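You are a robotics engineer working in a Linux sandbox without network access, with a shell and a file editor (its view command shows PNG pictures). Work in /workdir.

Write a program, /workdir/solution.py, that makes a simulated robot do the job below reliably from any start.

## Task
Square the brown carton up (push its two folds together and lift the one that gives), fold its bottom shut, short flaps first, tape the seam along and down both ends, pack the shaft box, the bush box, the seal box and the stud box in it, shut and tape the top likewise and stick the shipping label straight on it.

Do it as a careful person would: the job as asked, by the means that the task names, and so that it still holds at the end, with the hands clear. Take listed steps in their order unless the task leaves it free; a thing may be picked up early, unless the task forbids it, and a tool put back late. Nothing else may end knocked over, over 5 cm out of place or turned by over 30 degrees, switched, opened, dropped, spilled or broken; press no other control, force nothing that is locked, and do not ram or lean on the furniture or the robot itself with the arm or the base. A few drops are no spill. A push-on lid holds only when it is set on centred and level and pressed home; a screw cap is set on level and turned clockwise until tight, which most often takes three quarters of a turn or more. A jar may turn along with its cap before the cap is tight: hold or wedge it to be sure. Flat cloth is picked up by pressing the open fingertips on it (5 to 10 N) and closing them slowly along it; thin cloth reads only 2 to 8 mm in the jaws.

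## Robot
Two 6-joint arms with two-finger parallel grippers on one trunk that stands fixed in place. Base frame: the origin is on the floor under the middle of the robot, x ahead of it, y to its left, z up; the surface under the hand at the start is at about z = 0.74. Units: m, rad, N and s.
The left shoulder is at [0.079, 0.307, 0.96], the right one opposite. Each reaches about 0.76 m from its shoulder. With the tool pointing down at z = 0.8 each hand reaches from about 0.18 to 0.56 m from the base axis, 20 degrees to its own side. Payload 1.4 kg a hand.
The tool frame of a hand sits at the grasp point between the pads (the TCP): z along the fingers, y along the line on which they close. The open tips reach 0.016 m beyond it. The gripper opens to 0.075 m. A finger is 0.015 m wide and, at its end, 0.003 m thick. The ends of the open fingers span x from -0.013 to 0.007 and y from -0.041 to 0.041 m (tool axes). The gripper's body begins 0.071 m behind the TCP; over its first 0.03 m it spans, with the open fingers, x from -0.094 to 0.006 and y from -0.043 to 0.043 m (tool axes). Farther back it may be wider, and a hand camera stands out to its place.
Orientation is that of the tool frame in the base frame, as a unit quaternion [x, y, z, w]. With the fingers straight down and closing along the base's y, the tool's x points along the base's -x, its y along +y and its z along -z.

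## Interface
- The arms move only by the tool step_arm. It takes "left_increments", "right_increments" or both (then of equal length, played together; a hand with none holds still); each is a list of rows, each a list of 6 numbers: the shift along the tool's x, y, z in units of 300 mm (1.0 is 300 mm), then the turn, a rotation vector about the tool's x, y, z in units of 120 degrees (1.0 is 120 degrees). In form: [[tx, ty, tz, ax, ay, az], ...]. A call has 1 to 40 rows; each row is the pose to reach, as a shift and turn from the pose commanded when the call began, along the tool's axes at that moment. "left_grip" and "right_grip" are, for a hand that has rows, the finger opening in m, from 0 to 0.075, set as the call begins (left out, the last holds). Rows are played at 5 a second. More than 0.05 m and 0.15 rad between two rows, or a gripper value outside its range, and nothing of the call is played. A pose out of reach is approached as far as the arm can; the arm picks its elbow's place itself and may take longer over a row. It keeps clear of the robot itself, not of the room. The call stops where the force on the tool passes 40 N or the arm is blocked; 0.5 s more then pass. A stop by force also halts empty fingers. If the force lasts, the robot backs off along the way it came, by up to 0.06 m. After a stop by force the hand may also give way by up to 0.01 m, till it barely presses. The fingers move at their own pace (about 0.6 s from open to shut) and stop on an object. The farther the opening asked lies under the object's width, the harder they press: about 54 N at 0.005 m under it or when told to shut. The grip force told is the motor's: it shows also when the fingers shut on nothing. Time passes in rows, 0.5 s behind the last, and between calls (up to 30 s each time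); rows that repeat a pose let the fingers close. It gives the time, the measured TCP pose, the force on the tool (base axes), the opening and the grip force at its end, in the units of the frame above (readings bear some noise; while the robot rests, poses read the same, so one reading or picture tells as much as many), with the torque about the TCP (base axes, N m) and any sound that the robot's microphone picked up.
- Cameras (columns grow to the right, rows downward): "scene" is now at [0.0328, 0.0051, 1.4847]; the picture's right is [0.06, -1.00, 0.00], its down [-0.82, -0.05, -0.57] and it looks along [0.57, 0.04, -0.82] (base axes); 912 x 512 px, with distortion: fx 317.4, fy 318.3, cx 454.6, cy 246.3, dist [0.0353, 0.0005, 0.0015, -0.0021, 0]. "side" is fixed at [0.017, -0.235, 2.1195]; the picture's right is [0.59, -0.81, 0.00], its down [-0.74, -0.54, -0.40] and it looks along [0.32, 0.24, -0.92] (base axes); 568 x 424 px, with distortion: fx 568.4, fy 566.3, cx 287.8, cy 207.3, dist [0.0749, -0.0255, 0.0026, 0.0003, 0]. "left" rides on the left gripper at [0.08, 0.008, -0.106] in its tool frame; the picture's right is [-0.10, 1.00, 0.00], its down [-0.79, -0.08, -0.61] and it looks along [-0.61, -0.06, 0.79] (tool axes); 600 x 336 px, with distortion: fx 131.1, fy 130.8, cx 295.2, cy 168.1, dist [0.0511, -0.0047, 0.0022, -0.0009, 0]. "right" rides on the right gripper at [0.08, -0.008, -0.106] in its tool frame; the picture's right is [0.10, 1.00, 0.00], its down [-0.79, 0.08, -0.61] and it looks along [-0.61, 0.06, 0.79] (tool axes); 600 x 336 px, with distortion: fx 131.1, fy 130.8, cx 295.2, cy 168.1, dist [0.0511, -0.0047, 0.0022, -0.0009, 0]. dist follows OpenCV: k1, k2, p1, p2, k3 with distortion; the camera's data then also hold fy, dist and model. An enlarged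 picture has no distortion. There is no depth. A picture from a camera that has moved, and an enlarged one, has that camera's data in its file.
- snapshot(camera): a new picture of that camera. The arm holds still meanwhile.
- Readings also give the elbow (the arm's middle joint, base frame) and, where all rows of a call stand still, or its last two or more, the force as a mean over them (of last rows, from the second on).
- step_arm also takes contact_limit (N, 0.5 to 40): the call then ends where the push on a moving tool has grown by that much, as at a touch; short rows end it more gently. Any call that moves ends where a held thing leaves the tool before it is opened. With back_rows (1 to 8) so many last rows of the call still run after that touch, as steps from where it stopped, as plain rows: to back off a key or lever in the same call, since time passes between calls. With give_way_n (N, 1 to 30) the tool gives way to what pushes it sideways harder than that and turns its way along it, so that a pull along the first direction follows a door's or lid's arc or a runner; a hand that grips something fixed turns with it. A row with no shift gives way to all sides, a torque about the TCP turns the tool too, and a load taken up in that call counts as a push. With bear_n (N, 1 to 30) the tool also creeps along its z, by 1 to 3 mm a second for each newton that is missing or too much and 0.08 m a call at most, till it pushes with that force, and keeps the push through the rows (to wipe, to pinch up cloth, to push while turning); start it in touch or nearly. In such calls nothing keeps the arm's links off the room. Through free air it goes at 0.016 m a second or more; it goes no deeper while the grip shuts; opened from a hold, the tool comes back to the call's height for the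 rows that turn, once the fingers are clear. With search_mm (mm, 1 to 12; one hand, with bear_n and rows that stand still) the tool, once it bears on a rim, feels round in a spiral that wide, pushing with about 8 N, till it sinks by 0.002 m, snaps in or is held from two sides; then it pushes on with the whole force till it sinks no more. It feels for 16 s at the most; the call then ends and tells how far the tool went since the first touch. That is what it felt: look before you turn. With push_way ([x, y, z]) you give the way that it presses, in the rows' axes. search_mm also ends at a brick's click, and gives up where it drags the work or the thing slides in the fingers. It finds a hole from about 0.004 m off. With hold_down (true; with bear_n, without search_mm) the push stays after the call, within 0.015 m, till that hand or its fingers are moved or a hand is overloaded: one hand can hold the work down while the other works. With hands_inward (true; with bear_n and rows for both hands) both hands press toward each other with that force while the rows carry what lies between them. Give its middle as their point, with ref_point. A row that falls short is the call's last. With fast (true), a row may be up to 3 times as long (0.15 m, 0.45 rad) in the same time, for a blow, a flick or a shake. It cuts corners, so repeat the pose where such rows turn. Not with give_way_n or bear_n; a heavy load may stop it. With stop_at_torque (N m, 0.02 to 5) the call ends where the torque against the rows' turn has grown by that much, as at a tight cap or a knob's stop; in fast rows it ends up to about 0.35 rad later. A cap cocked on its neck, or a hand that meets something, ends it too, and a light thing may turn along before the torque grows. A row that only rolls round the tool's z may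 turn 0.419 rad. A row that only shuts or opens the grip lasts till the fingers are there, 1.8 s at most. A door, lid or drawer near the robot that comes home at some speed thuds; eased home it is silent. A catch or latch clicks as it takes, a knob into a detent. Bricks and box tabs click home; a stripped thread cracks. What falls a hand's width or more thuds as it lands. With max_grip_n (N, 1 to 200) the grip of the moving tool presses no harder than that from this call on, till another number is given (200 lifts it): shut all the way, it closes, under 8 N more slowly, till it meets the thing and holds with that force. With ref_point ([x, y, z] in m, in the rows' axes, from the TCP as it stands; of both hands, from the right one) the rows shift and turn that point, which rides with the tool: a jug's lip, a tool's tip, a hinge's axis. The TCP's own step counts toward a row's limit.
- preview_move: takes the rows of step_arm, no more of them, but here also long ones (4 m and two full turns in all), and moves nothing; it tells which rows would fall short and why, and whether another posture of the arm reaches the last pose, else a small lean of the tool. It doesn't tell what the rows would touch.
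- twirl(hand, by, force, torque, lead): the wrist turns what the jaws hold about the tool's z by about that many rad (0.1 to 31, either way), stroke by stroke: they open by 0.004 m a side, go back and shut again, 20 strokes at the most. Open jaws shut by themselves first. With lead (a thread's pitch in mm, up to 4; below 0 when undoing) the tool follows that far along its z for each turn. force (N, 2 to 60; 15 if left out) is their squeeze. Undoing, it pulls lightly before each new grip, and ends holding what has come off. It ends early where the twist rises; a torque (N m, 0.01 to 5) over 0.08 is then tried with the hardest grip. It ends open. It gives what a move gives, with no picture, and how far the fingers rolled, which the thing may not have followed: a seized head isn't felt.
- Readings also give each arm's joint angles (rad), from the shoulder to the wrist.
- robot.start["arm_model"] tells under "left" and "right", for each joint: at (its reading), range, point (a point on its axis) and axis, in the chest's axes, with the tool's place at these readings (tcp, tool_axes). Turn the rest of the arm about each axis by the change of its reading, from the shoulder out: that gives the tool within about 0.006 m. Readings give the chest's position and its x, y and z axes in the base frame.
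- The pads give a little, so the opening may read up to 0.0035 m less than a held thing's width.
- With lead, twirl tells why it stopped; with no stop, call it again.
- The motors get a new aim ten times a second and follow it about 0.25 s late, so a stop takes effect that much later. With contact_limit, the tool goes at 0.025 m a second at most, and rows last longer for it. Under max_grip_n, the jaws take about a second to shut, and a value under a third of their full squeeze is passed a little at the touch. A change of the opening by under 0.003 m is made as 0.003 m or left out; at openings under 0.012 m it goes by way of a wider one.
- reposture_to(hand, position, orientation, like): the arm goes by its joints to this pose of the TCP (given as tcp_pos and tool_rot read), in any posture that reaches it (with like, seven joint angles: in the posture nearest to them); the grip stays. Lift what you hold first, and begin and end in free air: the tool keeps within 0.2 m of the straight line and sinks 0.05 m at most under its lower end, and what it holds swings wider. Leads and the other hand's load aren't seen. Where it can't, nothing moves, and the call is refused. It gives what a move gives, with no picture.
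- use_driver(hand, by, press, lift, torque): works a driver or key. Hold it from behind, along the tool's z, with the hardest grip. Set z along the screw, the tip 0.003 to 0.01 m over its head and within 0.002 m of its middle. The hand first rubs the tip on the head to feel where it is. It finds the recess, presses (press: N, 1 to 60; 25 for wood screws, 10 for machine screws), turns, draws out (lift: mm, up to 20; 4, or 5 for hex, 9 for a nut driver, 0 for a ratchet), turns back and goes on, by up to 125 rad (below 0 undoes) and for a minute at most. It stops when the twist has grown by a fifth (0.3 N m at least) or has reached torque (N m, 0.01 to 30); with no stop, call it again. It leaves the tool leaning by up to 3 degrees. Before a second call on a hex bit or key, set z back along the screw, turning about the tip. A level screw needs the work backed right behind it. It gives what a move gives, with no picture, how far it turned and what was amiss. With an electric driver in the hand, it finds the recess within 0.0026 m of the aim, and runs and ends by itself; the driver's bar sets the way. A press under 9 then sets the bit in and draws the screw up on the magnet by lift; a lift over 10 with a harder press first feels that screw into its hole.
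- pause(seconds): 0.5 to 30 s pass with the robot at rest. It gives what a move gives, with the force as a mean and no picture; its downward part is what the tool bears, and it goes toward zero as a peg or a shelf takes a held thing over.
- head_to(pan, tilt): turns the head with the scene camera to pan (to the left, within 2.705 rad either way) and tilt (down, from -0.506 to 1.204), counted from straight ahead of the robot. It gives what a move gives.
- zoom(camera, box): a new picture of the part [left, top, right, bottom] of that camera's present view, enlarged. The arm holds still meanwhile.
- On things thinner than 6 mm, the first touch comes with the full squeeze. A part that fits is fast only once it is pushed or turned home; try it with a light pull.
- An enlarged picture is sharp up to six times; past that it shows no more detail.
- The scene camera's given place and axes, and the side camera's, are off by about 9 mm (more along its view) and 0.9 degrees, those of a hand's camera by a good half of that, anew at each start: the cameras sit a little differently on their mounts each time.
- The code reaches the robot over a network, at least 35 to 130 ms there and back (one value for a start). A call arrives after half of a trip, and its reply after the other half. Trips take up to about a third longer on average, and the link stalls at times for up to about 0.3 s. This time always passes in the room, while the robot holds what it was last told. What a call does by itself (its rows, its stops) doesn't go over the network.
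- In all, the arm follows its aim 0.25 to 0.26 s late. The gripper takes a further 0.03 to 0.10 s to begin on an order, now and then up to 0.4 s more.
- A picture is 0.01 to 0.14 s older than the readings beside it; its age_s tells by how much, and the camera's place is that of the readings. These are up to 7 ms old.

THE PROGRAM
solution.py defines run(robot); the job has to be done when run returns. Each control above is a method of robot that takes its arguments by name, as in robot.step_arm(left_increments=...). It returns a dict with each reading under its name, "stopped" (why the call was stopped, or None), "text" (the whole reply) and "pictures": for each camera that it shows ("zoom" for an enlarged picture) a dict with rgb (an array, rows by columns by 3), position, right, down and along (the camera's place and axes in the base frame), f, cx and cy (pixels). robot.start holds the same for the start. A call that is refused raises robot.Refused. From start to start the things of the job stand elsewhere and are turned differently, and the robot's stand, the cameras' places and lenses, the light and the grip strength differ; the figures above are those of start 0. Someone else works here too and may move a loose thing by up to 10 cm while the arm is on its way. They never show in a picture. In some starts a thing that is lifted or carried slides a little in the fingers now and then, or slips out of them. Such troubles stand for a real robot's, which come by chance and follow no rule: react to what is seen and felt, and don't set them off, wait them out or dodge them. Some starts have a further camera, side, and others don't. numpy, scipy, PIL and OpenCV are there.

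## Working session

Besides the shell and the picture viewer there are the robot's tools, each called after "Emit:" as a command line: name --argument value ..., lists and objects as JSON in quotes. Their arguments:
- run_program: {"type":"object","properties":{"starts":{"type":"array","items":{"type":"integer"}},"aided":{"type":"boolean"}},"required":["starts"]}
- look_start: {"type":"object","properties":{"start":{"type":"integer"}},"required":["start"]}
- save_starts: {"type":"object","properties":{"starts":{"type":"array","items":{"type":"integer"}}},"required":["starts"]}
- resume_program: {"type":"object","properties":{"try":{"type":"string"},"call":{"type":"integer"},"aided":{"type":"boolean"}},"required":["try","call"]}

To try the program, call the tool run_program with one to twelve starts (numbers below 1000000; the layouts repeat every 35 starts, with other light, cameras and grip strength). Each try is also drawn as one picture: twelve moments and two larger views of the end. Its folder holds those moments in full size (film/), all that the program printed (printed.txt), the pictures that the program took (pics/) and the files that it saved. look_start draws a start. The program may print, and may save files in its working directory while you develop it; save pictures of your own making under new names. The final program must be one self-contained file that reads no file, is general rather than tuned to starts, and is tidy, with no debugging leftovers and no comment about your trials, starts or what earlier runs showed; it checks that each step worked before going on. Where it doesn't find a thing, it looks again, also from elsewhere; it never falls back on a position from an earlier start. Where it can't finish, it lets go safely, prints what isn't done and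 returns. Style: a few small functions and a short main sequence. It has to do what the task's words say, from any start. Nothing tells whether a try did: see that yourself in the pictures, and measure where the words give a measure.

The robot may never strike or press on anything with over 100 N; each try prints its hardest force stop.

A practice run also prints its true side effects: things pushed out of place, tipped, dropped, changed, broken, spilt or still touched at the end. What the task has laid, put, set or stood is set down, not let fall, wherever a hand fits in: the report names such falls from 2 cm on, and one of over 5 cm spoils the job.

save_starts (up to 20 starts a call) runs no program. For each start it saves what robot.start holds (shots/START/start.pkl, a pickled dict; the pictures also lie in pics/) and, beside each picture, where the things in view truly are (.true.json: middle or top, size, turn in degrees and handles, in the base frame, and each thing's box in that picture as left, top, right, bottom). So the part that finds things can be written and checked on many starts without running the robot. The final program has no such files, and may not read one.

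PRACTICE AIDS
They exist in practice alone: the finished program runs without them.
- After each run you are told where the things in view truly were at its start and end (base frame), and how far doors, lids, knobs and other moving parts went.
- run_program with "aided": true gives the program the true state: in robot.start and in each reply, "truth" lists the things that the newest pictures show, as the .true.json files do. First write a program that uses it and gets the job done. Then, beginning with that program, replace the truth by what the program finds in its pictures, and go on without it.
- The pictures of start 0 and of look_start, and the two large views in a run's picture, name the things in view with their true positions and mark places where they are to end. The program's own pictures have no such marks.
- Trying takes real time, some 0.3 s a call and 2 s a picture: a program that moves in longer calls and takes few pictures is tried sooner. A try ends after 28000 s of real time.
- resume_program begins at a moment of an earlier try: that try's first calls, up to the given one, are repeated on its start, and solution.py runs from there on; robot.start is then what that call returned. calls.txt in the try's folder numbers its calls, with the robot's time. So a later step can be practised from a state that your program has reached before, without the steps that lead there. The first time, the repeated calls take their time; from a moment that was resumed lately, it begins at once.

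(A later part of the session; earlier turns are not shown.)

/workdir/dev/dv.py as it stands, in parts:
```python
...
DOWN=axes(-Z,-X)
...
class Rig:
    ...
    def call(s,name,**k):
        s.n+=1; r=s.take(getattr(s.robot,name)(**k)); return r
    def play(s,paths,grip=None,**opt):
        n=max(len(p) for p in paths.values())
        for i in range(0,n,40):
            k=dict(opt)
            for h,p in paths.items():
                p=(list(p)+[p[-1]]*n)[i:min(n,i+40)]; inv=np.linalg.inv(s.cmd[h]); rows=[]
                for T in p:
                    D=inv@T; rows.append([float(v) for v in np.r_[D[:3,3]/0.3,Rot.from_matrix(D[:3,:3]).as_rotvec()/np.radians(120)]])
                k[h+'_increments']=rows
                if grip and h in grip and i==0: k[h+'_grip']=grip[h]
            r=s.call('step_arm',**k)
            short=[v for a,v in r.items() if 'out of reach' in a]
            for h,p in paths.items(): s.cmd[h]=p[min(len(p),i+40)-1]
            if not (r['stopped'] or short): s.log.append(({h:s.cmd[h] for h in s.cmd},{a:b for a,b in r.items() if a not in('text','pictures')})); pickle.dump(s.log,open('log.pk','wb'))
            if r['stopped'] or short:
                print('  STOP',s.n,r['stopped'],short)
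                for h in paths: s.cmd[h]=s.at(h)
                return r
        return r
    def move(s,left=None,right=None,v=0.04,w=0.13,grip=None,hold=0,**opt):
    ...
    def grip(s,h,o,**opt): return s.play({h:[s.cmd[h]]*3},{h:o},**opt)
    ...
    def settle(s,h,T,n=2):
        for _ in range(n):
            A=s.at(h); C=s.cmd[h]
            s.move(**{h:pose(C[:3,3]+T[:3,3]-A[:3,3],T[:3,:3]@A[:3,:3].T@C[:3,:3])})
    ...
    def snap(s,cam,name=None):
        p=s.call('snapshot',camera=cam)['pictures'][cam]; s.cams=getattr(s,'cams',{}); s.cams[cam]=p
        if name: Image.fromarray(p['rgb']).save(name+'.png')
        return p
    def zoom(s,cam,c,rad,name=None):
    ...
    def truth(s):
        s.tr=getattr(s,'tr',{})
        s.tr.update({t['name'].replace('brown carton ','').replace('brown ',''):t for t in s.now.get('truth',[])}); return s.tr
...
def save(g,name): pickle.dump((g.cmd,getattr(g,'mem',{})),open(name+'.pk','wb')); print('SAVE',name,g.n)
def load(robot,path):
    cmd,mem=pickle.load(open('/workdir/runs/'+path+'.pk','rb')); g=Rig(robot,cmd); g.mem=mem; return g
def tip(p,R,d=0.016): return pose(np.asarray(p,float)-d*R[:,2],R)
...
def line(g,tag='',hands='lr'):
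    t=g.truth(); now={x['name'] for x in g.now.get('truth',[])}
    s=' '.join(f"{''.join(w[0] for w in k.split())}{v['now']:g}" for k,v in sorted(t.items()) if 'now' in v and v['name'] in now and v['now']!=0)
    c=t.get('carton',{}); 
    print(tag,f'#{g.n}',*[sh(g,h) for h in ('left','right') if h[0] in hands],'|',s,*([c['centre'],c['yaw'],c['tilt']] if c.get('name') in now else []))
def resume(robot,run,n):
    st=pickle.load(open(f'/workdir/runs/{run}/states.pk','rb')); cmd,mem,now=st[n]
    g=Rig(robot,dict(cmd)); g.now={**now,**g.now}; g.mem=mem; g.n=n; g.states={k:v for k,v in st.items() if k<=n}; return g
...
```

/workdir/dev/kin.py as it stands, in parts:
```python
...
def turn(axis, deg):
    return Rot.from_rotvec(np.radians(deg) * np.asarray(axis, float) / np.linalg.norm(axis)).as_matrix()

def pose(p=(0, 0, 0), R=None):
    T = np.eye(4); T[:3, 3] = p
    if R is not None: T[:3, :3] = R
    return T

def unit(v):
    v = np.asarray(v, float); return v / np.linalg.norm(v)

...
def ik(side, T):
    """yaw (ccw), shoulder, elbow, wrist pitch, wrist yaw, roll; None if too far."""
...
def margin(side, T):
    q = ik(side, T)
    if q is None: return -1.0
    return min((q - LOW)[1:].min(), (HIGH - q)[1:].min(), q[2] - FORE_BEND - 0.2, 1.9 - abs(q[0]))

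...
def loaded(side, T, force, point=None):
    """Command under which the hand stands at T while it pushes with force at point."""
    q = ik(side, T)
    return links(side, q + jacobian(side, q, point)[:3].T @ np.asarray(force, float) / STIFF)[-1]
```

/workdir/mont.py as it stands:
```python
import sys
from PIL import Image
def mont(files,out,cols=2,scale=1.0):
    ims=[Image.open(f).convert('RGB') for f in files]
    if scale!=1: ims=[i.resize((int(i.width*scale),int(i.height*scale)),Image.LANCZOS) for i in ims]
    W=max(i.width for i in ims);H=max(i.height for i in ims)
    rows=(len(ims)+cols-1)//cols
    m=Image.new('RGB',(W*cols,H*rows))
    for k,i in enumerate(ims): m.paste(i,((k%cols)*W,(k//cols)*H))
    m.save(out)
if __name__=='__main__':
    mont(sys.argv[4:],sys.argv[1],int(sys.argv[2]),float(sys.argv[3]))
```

```bash
cd /workdir/runs/010_start31; head -12 printed.txt | cut -c1-250; cd /workdir/dev; python3 - <<'E'
s=open('dv.py').read()
s=s.replace("""                print('  STOP',s.n,r['stopped'],short)""","""                print('  STOP',s.n,(r['stopped'] or '')[:90],[x[:90] for x in short])
                if short and not getattr(s,'lax',0): s.end(); raise SystemExit""")
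open('dv.py','w').write(s)
E
```

```text
off #35 R(359,-3,967) d(-2,0,-5) r(-1,1,-0) F(-1,1,-2) o0 | bw157.1 fbf0.5 ftf0.2 lw22.9 rw22.9 [0.359, 0.164, 0.742] -89.0 0
5s #36 R(359,-3,968) d(-1,0,-4) r(-0,1,-0) F(1,-0,0) o0 | bw157.1 fbf0.5 ftf0.2 lw22.9 rw22.9 [0.359, 0.164, 0.742] -89.0 0
push90 #38 R(359,21,901) d(-1,-2,1) r(0,-0,-0) F(-2,-0,-0) o0 | bw157.1 ftf0.2 lw22.9 rw22.9 [0.359, 0.164, 0.742] -89.0 0
rel #39 R(360,-27,886) d(0,1,-2) r(-0,0,-0) F(1,2,-1) o0 | bw157.1 lw22.9 rw22.9 [0.359, 0.164, 0.742] -89.0 0
push100 #40 R(359,49,899) d(-1,-0,1) r(0,0,0) F(-4,-3,4) o0 | bw157.1 ftf0.2 lw22.9 rw22.9 [0.359, 0.164, 0.742] -89.0 0
rel #41 R(360,-28,886) d(0,-0,-2) r(-0,0,-0) F(4,1,-3) o0 | bw157.1 lw22.9 rw22.9 [0.359, 0.164, 0.742] -89.0 0
push110 #42 R(359,74,892) d(-1,-1,-0) r(-0,-0,0) F(-4,-4,3) o0 | bw157.1 fbf0.5 ftf0.2 lw22.9 rw22.9 [0.359, 0.164, 0.742] -89.0 0
rel #43 R(361,-27,887) d(1,1,-2) r(-0,0,-0) F(-1,1,-2) o0 | bw157.1 lw22.9 rw22.9 [0.359, 0.164, 0.742] -89.0 0
10s #44 R(361,-27,887) d(1,1,-2) r(-0,0,-0) F(1,0,-0) o0 | bw157.1 lw22.9 rw22.9 [0.359, 0.164, 0.742] -89.0 0
{'name': 'brown carton back bottom flap', 'centre': [0.267, 0.006, 0.812], 'handles': [[0.233, -0.034, 0.812]], 'moves': 'turns', 'axis': [0.01, -1.0, 0.0], 'pivot': [0.31, 0.006, 0.812], 'now': 0.0, 'shut_open': [90.0, 0.0]}
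  STOP 46 None ['row 2 (row 2: joint 4 at its end (1 is at the shoulder); short by 0.016 m and 0.017 rad)']
hold #46 L(360,396,889) d(0,0,0) r(0,0,0) F(-1,-0,-1) o0 R(361,-27,887) d(1,1,-2) r(-0,0,-0) F(0,1,-0) o0 | bw157.1 lw22.9 rw22.9 [0.359, 0.164, 0.742] -89.0 0
```

```bash
cd /workdir/dev; cat > ../solution.py <<'E'
import sys; sys.path.insert(0,'/workdir/dev')
from dv import *
def run(robot):
    g=resume(robot,'009_start31',33); g.snap('scene'); 
    c=np.array([0.36,0.164,0.74]); hinge=c-0.12*Y+0.004*Z
    RL=turn(X,-45)@DOWN; RR=turn(X,45)@DOWN; L=c+0.12*Y
    g.call('pause',seconds=20)
    g.move(right=g.cmd['right']@pose([0,0,-0.06]),v=0.01); line(g,'20s at 90','r')
    RR=turn(X,70)@DOWN
    def at(a,r=0.15,o=0.006): a=np.radians(a); return hinge+r*np.array([0,-np.cos(a),np.sin(a)])+o*np.array([0,-np.sin(a),-np.cos(a)])
    for a in (90,105,120,135,135):
        a0=g.truth()['left wall']['now']
        g.move(right=[tip(at(max(a0,60),0.24),RR),tip(at(a0-10,0.22),RR),tip(at(a0-8),RR)])
        g.move(right=[tip(at(b),RR) for b in np.linspace(a0-8,a,10)],v=0.01); line(g,f'push{a}','r')
        g.move(right=[tip(at(b),RR) for b in np.linspace(a,max(15,a-85),10)],v=0.01); line(g,'rel','r')
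        g.move(right=tip(at(max(15,a-85),0.22),RR))
    g.call('pause',seconds=20); line(g,'20s','r')
    g.zoom('scene',c+0.08*Z,0.18,'d'); g.end()
E
```

```text
(no output)
```

Emit:
resume_program --try "009_start31" --call 33 --aided true

```text
start 31: the program ran to its end; ended at 183 s after 25 calls; force stops 0; side effects: none; picture: runs/011_start31/film.png
truly, at the start (base frame, m): brown carton middle [0.357, 0.168, 0.742], turned -90.0 degrees; shaft box middle [0.648, 0.315, 0.765], turned 13.0 degrees; brown carton inside top [0.313, 0.167, 0.828], turned -90.0 degrees; bush box middle [0.5, 0.406, 0.757], turned 10.0 degrees; seal box middle [0.57, 0.203, 0.753], turned 54.0 degrees; stud box middle [0.367, 0.39, 0.754], turned -4.0 degrees; shipping label middle [0.3, -0.462, 0.815], turned -118.0 degrees; brown carton back bottom flap middle [0.265, -0.003, 0.752], turned to 0.0 degrees (shut 90.0, open 0.0); brown carton back wall middle [0.359, -0.002, 0.752], turned to 178.0 degrees (shut 90.0, open 0.0); brown carton left bottom flap middle [0.267, 0.202, 0.749], turned to 0.0 degrees (shut 90.0, open 0.0); brown carton left wall middle [0.357, 0.203, 0.749], turned to 2.0 degrees (shut 90.0, open 0.0); brown carton back top flap middle [0.452, -0.001, 0.752], turned to 0.0 degrees (shut 90.0, open 0.0); brown carton front bottom flap middle [0.264, 0.167, 0.742], turned to 0.0 degrees (shut 90.0, open 0.0); brown carton left top flap middle [0.447, 0.204, 0.749], turned to 0.0 degrees (shut 90.0, open 0.0); brown carton front top flap middle [0.451, 0.168, 0.742], turned to 0.0 degrees (shut 90.0, open 0.0); red tape gun middle [0.48, -0.273, 0.769], turned 5.0 degrees
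truly, at the end (base frame, m): brown carton middle [0.356, 0.163, 0.742], turned -90.0 degrees; shaft box middle [0.648, 0.315, 0.765], turned 13.0 degrees; brown carton inside top [0.311, 0.163, 0.828], turned -90.0 degrees; bush box middle [0.5, 0.406, 0.757], turned 10.0 degrees; seal box middle [0.57, 0.203, 0.753], turned 54.0 degrees; stud box middle [0.367, 0.39, 0.754], turned -4.0 degrees; shipping label middle [0.3, -0.462, 0.815], turned -118.0 degrees; brown carton left wall middle [0.356, 0.214, 0.793], turned to 34.1 degrees (shut 90.0, open 0.0); brown carton left top flap middle [0.446, 0.215, 0.793], turned to 0.0 degrees (shut 90.0, open 0.0); brown carton left bottom flap middle [0.266, 0.214, 0.793], turned to 0.0 degrees (shut 90.0, open 0.0); brown carton right wall middle [0.357, -0.028, 0.79], turned to 34.1 degrees (shut 90.0, open 0.0); brown carton back wall middle [0.357, 0.023, 0.841], turned to 145.9 degrees (shut 90.0, open 0.0); brown carton front top flap middle [0.45, 0.164, 0.742], turned to 0.1 degrees (shut 90.0, open 0.0); brown carton front bottom flap middle [0.262, 0.163, 0.742], turned to 0.1 degrees (shut 90.0, open 0.0); brown carton right top flap middle [0.447, -0.027, 0.79], turned to -0.0 degrees (shut 90.0, open 0.0); brown carton right bottom flap middle [0.267, -0.028, 0.79], turned to -0.0 degrees (shut 90.0, open 0.0)
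truly, parts that move: brown carton back bottom flap turns from 90 (shut) to 0 (open) degrees: 0 at the start, 0 to 0 on the way, 0 at the end; brown carton back wall turns from 90 (shut) to 0 (open) degrees: 178 at the start, 90.3 to 178 on the way, 145.9 at the end; brown carton left bottom flap turns from 90 (shut) to 0 (open) degrees: 0 at the start, 0 to 0 on the way, 0 at the end; brown carton left wall turns from 90 (shut) to 0 (open) degrees: 2 at the start, 2 to 89.7 on the way, 34.1 at the end; brown carton back top flap turns from 90 (shut) to 0 (open) degrees: 0 at the start, 0 to 0 on the way, 0 at the end; brown carton front bottom flap turns from 90 (shut) to 0 (open) degrees: 0 at the start, 0 to 0.1 on the way, 0.1 at the end; brown carton left top flap turns from 90 (shut) to 0 (open) degrees: 0 at the start, 0 to 0 on the way, 0 at the end; brown carton front top flap turns from 90 (shut) to 0 (open) degrees: 0 at the start, 0 to 0.1 on the way, 0.1 at the end
20s at 90 #36 R(360,-3,967) d(-1,0,-5) r(-0,1,-0) F(1,1,-2) o0 | bw146.8 ftf0.1 lw33.2 rw33.2 [0.359, 0.164, 0.742] -89.0 0
push90 #38 R(359,20,899) d(-1,-3,-1) r(-0,0,-0) F(-1,-2,2) o0 | bw113 ftf0.1 lw67 rw67 [0.357, 0.166, 0.769] -90.0 13
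rel #39 R(359,-118,781) d(-1,-1,-1) r(-1,0,-0) F(-2,2,2) o0 | bw145.5 ftf0.1 lw34.5 rw34.5 [0.358, 0.164, 0.742] -90.0 0
push105 #42 R(359,59,896) d(-1,-3,0) r(-0,0,0) F(-2,-2,1) o0 | bw118.2 ftf0.1 lw61.8 rw61.8 [0.358, 0.176, 0.8] -89.0 28
rel #43 R(360,-114,796) d(-0,0,1) r(-1,-0,-0) F(-1,1,1) o0 | bw145.6 ftf0.1 lw34.5 rw34.5 [0.358, 0.164, 0.742] -90.0 0
push120 #46 R(359,97,880) d(-1,-2,-2) r(-1,1,0) F(-5,-4,2) o0 | bw127.5 ftf0.1 lw52.5 rw52.5 [0.357, 0.184, 0.813] -90.0 35
rel #47 R(359,-97,833) d(-1,1,2) r(-0,-0,-0) F(-4,1,1) o0 | bw144.8 ftf0.1 lw35.2 rw35.2 [0.357, 0.164, 0.742] -90.0 0
push135 #50 R(359,128,858) d(-1,-2,-2) r(-1,0,0) F(-4,-3,3) o0 | bw133.6 fbf0.1 ftf0.1 lw46.4 rw46.4 [0.355, 0.185, 0.814] -91.0 36
rel #51 R(360,-71,859) d(0,1,-1) r(-1,-0,-0) F(-2,0,0) o0 | bw133.9 ftf0.1 lw46.1 rw46.1 [0.357, 0.164, 0.744] -90.0 1
push135 #54 R(360,128,859) d(0,-3,-1) r(-1,0,0) F(-2,-4,2) o0 | bw130.1 fbf0.1 ftf0.1 lw49.9 rw49.9 [0.355, 0.185, 0.814] -90.0 36
rel #55 R(359,-73,859) d(-1,-1,-2) r(-1,0,-0) F(-2,0,1) o0 | bw132.1 ftf0.1 lw47.9 rw47.9 [0.356, 0.164, 0.742] -90.0 0
20s #57 R(359,-116,912) d(-1,1,-2) r(-1,1,0) F(1,1,-0) o0 | bw145.9 fbf0.1 ftf0.1 lw34.1 rw34.1 [0.356, 0.163, 0.742] -90.0 0
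```

```bash
cd /workdir/dev; cat > ../solution.py <<'E'
import sys; sys.path.insert(0,'/workdir/dev')
from dv import *
def run(robot):
    g=resume(robot,'009_start31',33); g.snap('scene'); 
    c=np.array([0.36,0.164,0.74]); hinge=c-0.12*Y+0.004*Z
    RL=turn(X,-62)@DOWN; RR=turn(X,45)@DOWN; L=c+0.12*Y
    def at(a,r=0.17): a=np.radians(a); return hinge+r*np.array([0,-np.cos(a),np.sin(a)])
    for a in (95,105,115,125,133):
        p=at(a); f=unit(L-p)*4
        g.move(left=loaded('left',tip(L,RL),-4*Y-2*Z,L),right=loaded('right',tip(p,RR),f,p),v=0.006,w=0.06); line(g,f'a{a}')
    g.call('pause',seconds=30); line(g)
    g.zoom('scene',c+0.08*Z,0.18,'c')
    g.move(right=g.cmd['right']@pose([0,0,-0.1]),v=0.02); line(g,'rel','r')
    for i in range(3): g.call('pause',seconds=10); line(g,'10s','r')
    g.end()
E
```

```text
(no output)
```

Emit:
resume_program --try "009_start31" --call 33 --aided true

```text
start 31: the program ran to its end; ended at 131 s after 12 calls; force stops 0; side effects: sp studs is still touched; picture: runs/012_start31/film.png
truly, at the start (base frame, m): brown carton middle [0.357, 0.168, 0.742], turned -90.0 degrees; shaft box middle [0.648, 0.315, 0.765], turned 13.0 degrees; brown carton inside top [0.313, 0.167, 0.828], turned -90.0 degrees; bush box middle [0.5, 0.406, 0.757], turned 10.0 degrees; seal box middle [0.57, 0.203, 0.753], turned 54.0 degrees; stud box middle [0.367, 0.39, 0.754], turned -4.0 degrees; shipping label middle [0.3, -0.462, 0.815], turned -118.0 degrees; brown carton back bottom flap middle [0.265, -0.003, 0.752], turned to 0.0 degrees (shut 90.0, open 0.0); brown carton back wall middle [0.359, -0.002, 0.752], turned to 178.0 degrees (shut 90.0, open 0.0); brown carton left bottom flap middle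 [0.267, 0.202, 0.749], turned to 0.0 degrees (shut 90.0, open 0.0); brown carton left wall middle [0.357, 0.203, 0.749], turned to 2.0 degrees (shut 90.0, open 0.0); brown carton back top flap middle [0.452, -0.001, 0.752], turned to 0.0 degrees (shut 90.0, open 0.0); brown carton front bottom flap middle [0.264, 0.167, 0.742], turned to 0.0 degrees (shut 90.0, open 0.0); brown carton left top flap middle [0.447, 0.204, 0.749], turned to 0.0 degrees (shut 90.0, open 0.0); brown carton front top flap middle [0.451, 0.168, 0.742], turned to 0.0 degrees (shut 90.0, open 0.0); red tape gun middle [0.48, -0.273, 0.769], turned 5.0 degrees
truly, at the end (base frame, m): brown carton middle [0.356, 0.14, 0.742], turned -91.0 degrees; shaft box middle [0.648, 0.315, 0.765], turned 13.0 degrees; brown carton inside top [0.312, 0.141, 0.828], turned -91.0 degrees; bush box middle [0.5, 0.406, 0.757], turned 10.0 degrees; seal box middle [0.57, 0.203, 0.753], turned 54.0 degrees; stud box middle [0.366, 0.389, 0.754], turned -4.0 degrees; shipping label middle [0.3, -0.462, 0.815], turned -118.0 degrees; brown carton left wall middle [0.359, 0.268, 0.828], turned to 94.0 degrees (shut 90.0, open 0.0); brown carton back wall middle [0.357, 0.152, 0.915], turned to 86.0 degrees (shut 90.0, open 0.0); brown carton left top flap middle [0.448, 0.266, 0.828], turned to 0.3 degrees (shut 90.0, open 0.0); brown carton left bottom flap middle [0.269, 0.269, 0.828], turned to 0.0 degrees (shut 90.0, open 0.0); brown carton right wall middle [0.354, 0.024, 0.829], turned to 94.0 degrees (shut 90.0, open 0.0); brown carton back top flap middle [0.45, 0.15, 0.915], turned to 0.0 degrees (shut 90.0, open 0.0); brown carton back bottom flap middle [0.263, 0.153, 0.915], turned to 0.0 degrees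 (shut 90.0, open 0.0); brown carton right top flap middle [0.444, 0.022, 0.828], turned to -0.0 degrees (shut 90.0, open 0.0); brown carton right bottom flap middle [0.264, 0.025, 0.828], turned to -0.0 degrees (shut 90.0, open 0.0)
truly, parts that move: brown carton back bottom flap turns from 90 (shut) to 0 (open) degrees: 0 at the start, 0 to 0 on the way, 0 at the end; brown carton back wall turns from 90 (shut) to 0 (open) degrees: 178 at the start, 45 to 178 on the way, 86 at the end; brown carton left bottom flap turns from 90 (shut) to 0 (open) degrees: 0 at the start, 0 to 0 on the way, 0 at the end; brown carton left wall turns from 90 (shut) to 0 (open) degrees: 2 at the start, 2 to 135 on the way, 94 at the end; brown carton back top flap turns from 90 (shut) to 0 (open) degrees: 0 at the start, 0 to 0 on the way, 0 at the end; brown carton front bottom flap turns from 90 (shut) to 0 (open) degrees: 0 at the start, 0 to 0 on the way, 0 at the end; brown carton left top flap turns from 90 (shut) to 0 (open) degrees: 0 at the start, 0 to 0.3 on the way, 0.3 at the end; brown carton front top flap turns from 90 (shut) to 0 (open) degrees: 0 at the start, 0 to 1.5 on the way, 1.5 at the end
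a95 #35 L(360,295,771) d(2,4,26) r(0,3,1) F(-2,-1,12) o0 R(359,52,930) d(1,-0,11) r(2,-1,0) F(-0,-2,2) o0 | bw78.8 ftf0.1 lw101.2 rw101.2 [0.362, 0.162, 0.756] -89.0 7
a105 #36 L(360,295,771) d(2,4,26) r(0,3,1) F(1,2,12) o0 R(358,83,926) d(0,3,13) r(2,-1,0) F(-2,-2,2) o0 | bw67.9 ftf0.1 lw112.1 rw112.1 [0.362, 0.162, 0.756] -89.0 7
a115 #37 L(361,295,771) d(3,4,26) r(-0,3,1) F(0,2,12) o0 R(358,112,916) d(1,5,16) r(3,-1,1) F(-3,-3,2) o0 | bw57.4 ftf0.1 lw122.6 rw122.6 [0.362, 0.162, 0.756] -89.0 7
a125 #38 L(361,296,771) d(3,4,26) r(-0,3,1) F(0,2,12) o0 R(358,140,901) d(1,8,16) r(3,-1,1) F(-6,-6,3) o0 | bw46.7 ftf0.1 lw133.3 rw133.3 [0.362, 0.162, 0.757] -90.0 7
a133 #39 L(361,296,771) d(3,5,26) r(0,3,1) F(1,0,11) o0 R(364,147,899) d(7,-3,30) r(3,-1,0) F(-0,-8,7) o0 | bw45 ftf1.5 ltf0.3 lw135 rw135 [0.365, 0.162, 0.757] -88.0 7
 #40 L(361,296,770) d(3,5,25) r(0,3,1) F(0,2,12) o0 R(364,148,898) d(7,-3,29) r(3,-1,0) F(-2,-7,8) o0 | bw45 ftf1.5 ltf0.3 lw135 rw135 [0.365, 0.163, 0.757] -88.0 7
rel #42 R(355,83,938) d(-2,3,-2) r(-0,0,-0) F(7,5,0) o0 | bw81.7 ltf0.3 lw98.3 rw98.3 [0.356, 0.14, 0.742] -91.0 0
10s #43 R(355,82,938) d(-1,2,-3) r(-0,0,-0) F(0,1,-1) o0 | bw86 ltf0.3 lw94 rw94 [0.356, 0.14, 0.742] -91.0 0
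10s #44 R(355,82,939) d(-1,2,-2) r(-0,0,-0) F(1,1,1) o0 | bw86 ltf0.3 lw94 rw94 [0.356, 0.14, 0.742] -91.0 0
10s #45 R(356,82,939) d(-1,2,-2) r(-0,0,-0) F(1,0,-1) o0 | bw86 ltf0.3 lw94 rw94 [0.356, 0.14, 0.742] -91.0 0
```

```bash
cd /workdir
python3 - <<'E'
import json,numpy as np
def bp(f,u,v,z):
    c=json.load(open(f)); d=np.array(c['along'])+(u-c['cx'])/c['f']*np.array(c['right'])+(v-c['cy'])/c['f']*np.array(c['down'])
    p=np.array(c['position']); return p+d*(z-p[2])/d[2]
a=np.radians(14); R=np.array([[np.cos(a),np.sin(a)],[-np.sin(a),np.cos(a)]])
f='runs/003_start0/pics/010_zoom.json'
for n,(u,v,z) in dict(roller=(1274-912,566-514,.798),rollerR=(1290-912,566-514,.798),hub=(1157-912,653-514,.798),rollL=(1086-912,660-514,.794),rollR=(1227-912,660-514,.794),hend=(1104-912,900-514,.785),hstart=(1161-912,742-514,.785),blade=(1237-912,567-514,.794),bladeb=(1249-912,583-514,.794)).items():
    print('side',n,(R@(bp(f,u,v,z)[:2]-[.501,-.158])).round(4))
f='runs/003_start0/pics/008_zoom.json'
for n,(u,v,z) in dict(roller=(1333-912,49,.798),rollerR=(1351-912,49,.798),hub=(1299-912,174,.798),rollL=(1213-912,182,.794),rollR=(1380-912,182,.794),hend=(1430-912,436,.785),hstart=(1364-912,256,.785),hl=(1378-912,350,.785),hr=(1410-912,340,.785),blade=(1304-912,66,.794),bladeb=(1321-912,73,.794)).items():
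    print('scene',n,(R@(bp(f,u,v,z)[:2]-[.501,-.158])).round(4))
E
python3 -c "
from PIL import Image
a=Image.open('/workdir/runs/003_start0/pics/010_zoom.png').crop((150,20,420,410)).resize((540,780),Image.LANCZOS); a.save('/workdir/v/a.png')"
```

```text
side roller [ 0.1508 -0.0655]
side rollerR [ 0.1555 -0.077 ]
side hub [ 0.0482 -0.0039]
side rollL [0.0239 0.0443]
side rollR [ 0.0646 -0.0552]
side hend [-0.1426 -0.0285]
side hstart [-0.0131 -0.0294]
side blade [ 0.141  -0.0394]
side bladeb [ 0.1317 -0.052 ]
scene roller [ 0.1278 -0.0471]
scene rollerR [ 0.1255 -0.0597]
scene hub [0.0272 0.0093]
scene rollL [0.0338 0.0661]
scene rollR [ 0.0139 -0.0433]
scene hend [-0.1608 -0.0155]
scene hstart [-0.0345 -0.0177]
scene hl [-0.101 -0.004]
scene hr [-0.098  -0.0259]
scene blade [ 0.1195 -0.0237]
scene bladeb [ 0.1111 -0.0336]
```

```bash
cd /workdir/dev; cat > ../solution.py <<'E'
import sys; sys.path.insert(0,'/workdir/dev')
from dv import *
def gun(g):
    t=g.truth()['red tape gun']; print('   gun',t['centre'],t['yaw'],t['tilt'],t['size'],t.get('handles'),g.now['right_gripper_force'],g.now['right_ft_torque'])
def run(robot):
    g=resume(robot,'012_start31',45); 
    g.move(left=g.cmd['left']@pose([0,0,-0.04]))
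    g.move(left=[pose([0.36,0.36,0.86],turn(X,-50)@DOWN),pose([0.36,0.38,0.98],turn(X,-40)@DOWN)],right=[pose([0.36,-0.0,0.99],turn(X,40)@DOWN),pose([0.36,-0.2,0.97],DOWN)],grip={'right':0.06})
    g.snap('scene'); t=g.truth()['red tape gun']; G=pose(t['centre'],turn(Z,t['yaw']))
    H=pose([-0.065,-0.0168,-0.004],DOWN); T=G@H
    g.move(right=[pose(T[:3,3]+0.08*Z,T[:3,:3]),T],v=0.02); g.settle('right',T,1); line(g,'at','r'); g.grip('right',0.0); line(g,'shut','r'); gun(g)
    g.zoom('scene',G[:3,3],0.1,'a')
    g.move(right=pose(T[:3,3]+0.08*Z,T[:3,:3]),v=0.01); line(g,'up','r'); gun(g)
    g.call('pause',seconds=5); gun(g)
    g.zoom('scene',G[:3,3]+0.07*Z,0.12,'b'); g.snap('right','c')
    g.end()
E
```

```text
(no output)
```

Emit:
resume_program --try "012_start31" --call 45 --aided true

```text
start 31: the program ran to its end; ended at 134 s after 2 calls; force stops 0; side effects: none; picture: runs/013_start31/film.png
truly, at the start (base frame, m): brown carton middle [0.357, 0.168, 0.742], turned -90.0 degrees; shaft box middle [0.648, 0.315, 0.765], turned 13.0 degrees; brown carton inside top [0.313, 0.167, 0.828], turned -90.0 degrees; bush box middle [0.5, 0.406, 0.757], turned 10.0 degrees; seal box middle [0.57, 0.203, 0.753], turned 54.0 degrees; stud box middle [0.367, 0.39, 0.754], turned -4.0 degrees; shipping label middle [0.3, -0.462, 0.815], turned -118.0 degrees; brown carton back bottom flap middle [0.265, -0.003, 0.752], turned to 0.0 degrees (shut 90.0, open 0.0); brown carton back wall middle [0.359, -0.002, 0.752], turned to 178.0 degrees (shut 90.0, open 0.0); brown carton left bottom flap middle [0.267, 0.202, 0.749], turned to 0.0 degrees (shut 90.0, open 0.0); brown carton left wall middle [0.357, 0.203, 0.749], turned to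 2.0 degrees (shut 90.0, open 0.0); brown carton back top flap middle [0.452, -0.001, 0.752], turned to 0.0 degrees (shut 90.0, open 0.0); brown carton front bottom flap middle [0.264, 0.167, 0.742], turned to 0.0 degrees (shut 90.0, open 0.0); brown carton left top flap middle [0.447, 0.204, 0.749], turned to 0.0 degrees (shut 90.0, open 0.0); brown carton front top flap middle [0.451, 0.168, 0.742], turned to 0.0 degrees (shut 90.0, open 0.0); red tape gun middle [0.48, -0.273, 0.769], turned 5.0 degrees
truly, at the end (base frame, m): brown carton middle [0.356, 0.14, 0.742], turned -91.0 degrees; shaft box middle [0.648, 0.315, 0.765], turned 13.0 degrees; bush box middle [0.5, 0.406, 0.757], turned 10.0 degrees; seal box middle [0.57, 0.203, 0.753], turned 54.0 degrees; stud box middle [0.364, 0.411, 0.754], turned -4.0 degrees; shipping label middle [0.3, -0.462, 0.815], turned -118.0 degrees; brown carton left wall middle [0.358, 0.264, 0.829], turned to 91.3 degrees (shut 90.0, open 0.0); brown carton left top flap middle [0.448, 0.262, 0.829], turned to 0.3 degrees (shut 90.0, open 0.0); brown carton left bottom flap middle [0.269, 0.265, 0.829], turned to 0.0 degrees (shut 90.0, open 0.0); brown carton right wall middle [0.354, 0.02, 0.829], turned to 91.3 degrees (shut 90.0, open 0.0); brown carton back wall middle [0.356, 0.144, 0.915], turned to 88.7 degrees (shut 90.0, open 0.0); brown carton right top flap middle [0.444, 0.018, 0.829], turned to -0.0 degrees (shut 90.0, open 0.0); brown carton right bottom flap middle [0.264, 0.022, 0.829], turned to -0.0 degrees (shut 90.0, open 0.0); brown carton back top flap middle [0.45, 0.142, 0.915], turned to 0.0 degrees (shut 90.0, open 0.0); brown carton back bottom flap middle [0.263, 0.146, 0.915], turned to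 0.0 degrees (shut 90.0, open 0.0); red tape gun middle [0.48, -0.273, 0.769], turned 5.0 degrees
truly, parts that move: brown carton back bottom flap turns from 90 (shut) to 0 (open) degrees: 0 at the start, 0 to 0 on the way, 0 at the end; brown carton back wall turns from 90 (shut) to 0 (open) degrees: 178 at the start, 45 to 178 on the way, 88.7 at the end; brown carton left bottom flap turns from 90 (shut) to 0 (open) degrees: 0 at the start, 0 to 0 on the way, 0 at the end; brown carton left wall turns from 90 (shut) to 0 (open) degrees: 2 at the start, 2 to 135 on the way, 91.3 at the end; brown carton back top flap turns from 90 (shut) to 0 (open) degrees: 0 at the start, 0 to 0 on the way, 0 at the end; brown carton front bottom flap turns from 90 (shut) to 0 (open) degrees: 0 at the start, 0 to 0 on the way, 0 at the end; brown carton left top flap turns from 90 (shut) to 0 (open) degrees: 0 at the start, 0 to 0.3 on the way, 0.3 at the end; brown carton front top flap turns from 90 (shut) to 0 (open) degrees: 0 at the start, 0 to 1.5 on the way, 1.2 at the end
  STOP 47  ['row 7 (row 7: joint 4 at its end (1 is at the shoulder); short by 0.011 m and 0.017 rad)']
```

```bash
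cd /workdir/dev; python3 - <<'E'
s=open('dv.py').read()
s=s.replace("""        n=max(len(p) for p in paths.values())
""","""        n=max(len(p) for p in paths.values())
        for h,p in paths.items():
            m=[margin(h,T) for T in p]; i=int(np.argmin(m))
            if m[i]<0: print('  MARGIN',h,i,len(p),round(m[i],2),p[i][:3,3],ik(h,p[i]))
""")
open('dv.py','w').write(s)
s=open('../solution.py').read()
s=s.replace("pose([0.36,0.38,0.98],turn(X,-40)@DOWN)","pose([0.42,0.42,0.95],turn(Y,-15)@turn(X,-30)@DOWN)").replace("pose([0.36,-0.0,0.99],turn(X,40)@DOWN)","pose([0.38,-0.05,0.96],turn(X,30)@DOWN)")
open('../solution.py','w').write(s)
E
```

```text
(no output)
```

Emit:
resume_program --try "012_start31" --call 45 --aided true

```text
start 31: the program ran to its end; ended at 149 s after 11 calls; force stops 0; side effects: sp gun is still touched; picture: runs/014_start31/film.png
truly, at the start (base frame, m): brown carton middle [0.357, 0.168, 0.742], turned -90.0 degrees; shaft box middle [0.648, 0.315, 0.765], turned 13.0 degrees; brown carton inside top [0.313, 0.167, 0.828], turned -90.0 degrees; bush box middle [0.5, 0.406, 0.757], turned 10.0 degrees; seal box middle [0.57, 0.203, 0.753], turned 54.0 degrees; stud box middle [0.367, 0.39, 0.754], turned -4.0 degrees; shipping label middle [0.3, -0.462, 0.815], turned -118.0 degrees; brown carton back bottom flap middle [0.265, -0.003, 0.752], turned to 0.0 degrees (shut 90.0, open 0.0); brown carton back wall middle [0.359, -0.002, 0.752], turned to 178.0 degrees (shut 90.0, open 0.0); brown carton left bottom flap middle [0.267, 0.202, 0.749], turned to 0.0 degrees (shut 90.0, open 0.0); brown carton left wall middle [0.357, 0.203, 0.749], turned to 2.0 degrees (shut 90.0, open 0.0);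 brown carton back top flap middle [0.452, -0.001, 0.752], turned to 0.0 degrees (shut 90.0, open 0.0); brown carton front bottom flap middle [0.264, 0.167, 0.742], turned to 0.0 degrees (shut 90.0, open 0.0); brown carton left top flap middle [0.447, 0.204, 0.749], turned to 0.0 degrees (shut 90.0, open 0.0); brown carton front top flap middle [0.451, 0.168, 0.742], turned to 0.0 degrees (shut 90.0, open 0.0); red tape gun middle [0.48, -0.273, 0.769], turned 5.0 degrees
truly, at the end (base frame, m): brown carton middle [0.356, 0.14, 0.742], turned -91.0 degrees; shaft box middle [0.648, 0.315, 0.765], turned 13.0 degrees; bush box middle [0.5, 0.406, 0.757], turned 10.0 degrees; seal box middle [0.57, 0.203, 0.753], turned 54.0 degrees; stud box middle [0.364, 0.411, 0.754], turned -4.0 degrees; shipping label middle [0.3, -0.462, 0.815], turned -118.0 degrees; red tape gun middle [0.471, -0.274, 0.834], turned 5.0 degrees; label feeder middle [0.323, -0.474, 0.777], turned -118.0 degrees; brown carton left top flap middle [0.448, 0.233, 0.825], turned to 0.3 degrees (shut 90.0, open 0.0); brown carton left wall middle [0.358, 0.235, 0.825], turned to 71.8 degrees (shut 90.0, open 0.0); brown carton left bottom flap middle [0.268, 0.236, 0.825], turned to 0.0 degrees (shut 90.0, open 0.0); brown carton right top flap middle [0.444, -0.01, 0.824], turned to -0.0 degrees (shut 90.0, open 0.0); brown carton right wall middle [0.354, -0.009, 0.824], turned to 71.8 degrees (shut 90.0, open 0.0); brown carton right bottom flap middle [0.264, -0.007, 0.824], turned to -0.0 degrees (shut 90.0, open 0.0); brown carton back top flap middle [0.449, 0.085, 0.907], turned to 0.0 degrees (shut 90.0, open 0.0); brown carton back wall middle [0.355, 0.087, 0.907], turned to 108.2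 degrees (shut 90.0, open 0.0)
truly, parts that move: brown carton back bottom flap turns from 90 (shut) to 0 (open) degrees: 0 at the start, 0 to 0 on the way, 0 at the end; brown carton back wall turns from 90 (shut) to 0 (open) degrees: 178 at the start, 86 to 178 on the way, 108.2 at the end; brown carton left bottom flap turns from 90 (shut) to 0 (open) degrees: 0 at the start, 0 to 0 on the way, 0 at the end; brown carton left wall turns from 90 (shut) to 0 (open) degrees: 2 at the start, 2 to 94 on the way, 71.8 at the end; brown carton back top flap turns from 90 (shut) to 0 (open) degrees: 0 at the start, 0 to 0 on the way, 0 at the end; brown carton front bottom flap turns from 90 (shut) to 0 (open) degrees: 0 at the start, 0 to 0 on the way, 0 at the end; brown carton left top flap turns from 90 (shut) to 0 (open) degrees: 0 at the start, 0 to 0.3 on the way, 0.3 at the end; brown carton front top flap turns from 90 (shut) to 0 (open) degrees: 0 at the start, 0 to 0 on the way, 0 at the end
at #50 R(414,-294,764) d(-0,1,2) r(-0,-0,-0) F(-7,0,1) o60 | bw108.2 ltf0.3 lw71.8 rw71.8 [0.356, 0.14, 0.742] -91.0 0
shut #51 R(415,-295,763) d(1,-0,2) r(-0,-0,-0) F(1,2,0) o22 | bw108.2 ltf0.3 lw71.8 rw71.8 [0.356, 0.14, 0.742] -91.0 0
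   gun [0.48, -0.273, 0.769] 5.0 0 [0.307, 0.125, 0.058] [[0.389, -0.298, 0.769]] 52.0 [-0.13, -0.06, -0.05]
up #53 R(406,-296,833) d(-11,-0,-12) r(-1,3,-0) F(-0,0,-5) o22 | bw108.2 ltf0.3 lw71.8 rw71.8 [0.356, 0.14, 0.742] -91.0 0
   gun [0.471, -0.274, 0.833] 5.0 3 [0.307, 0.125, 0.058] [[0.379, -0.299, 0.839]] 52.7 [-0.13, 0.27, 0.02]
   gun [0.471, -0.274, 0.834] 5.0 3 [0.307, 0.125, 0.058] [[0.379, -0.299, 0.84]] 53.0 [-0.07, 0.3, -0.02]
```

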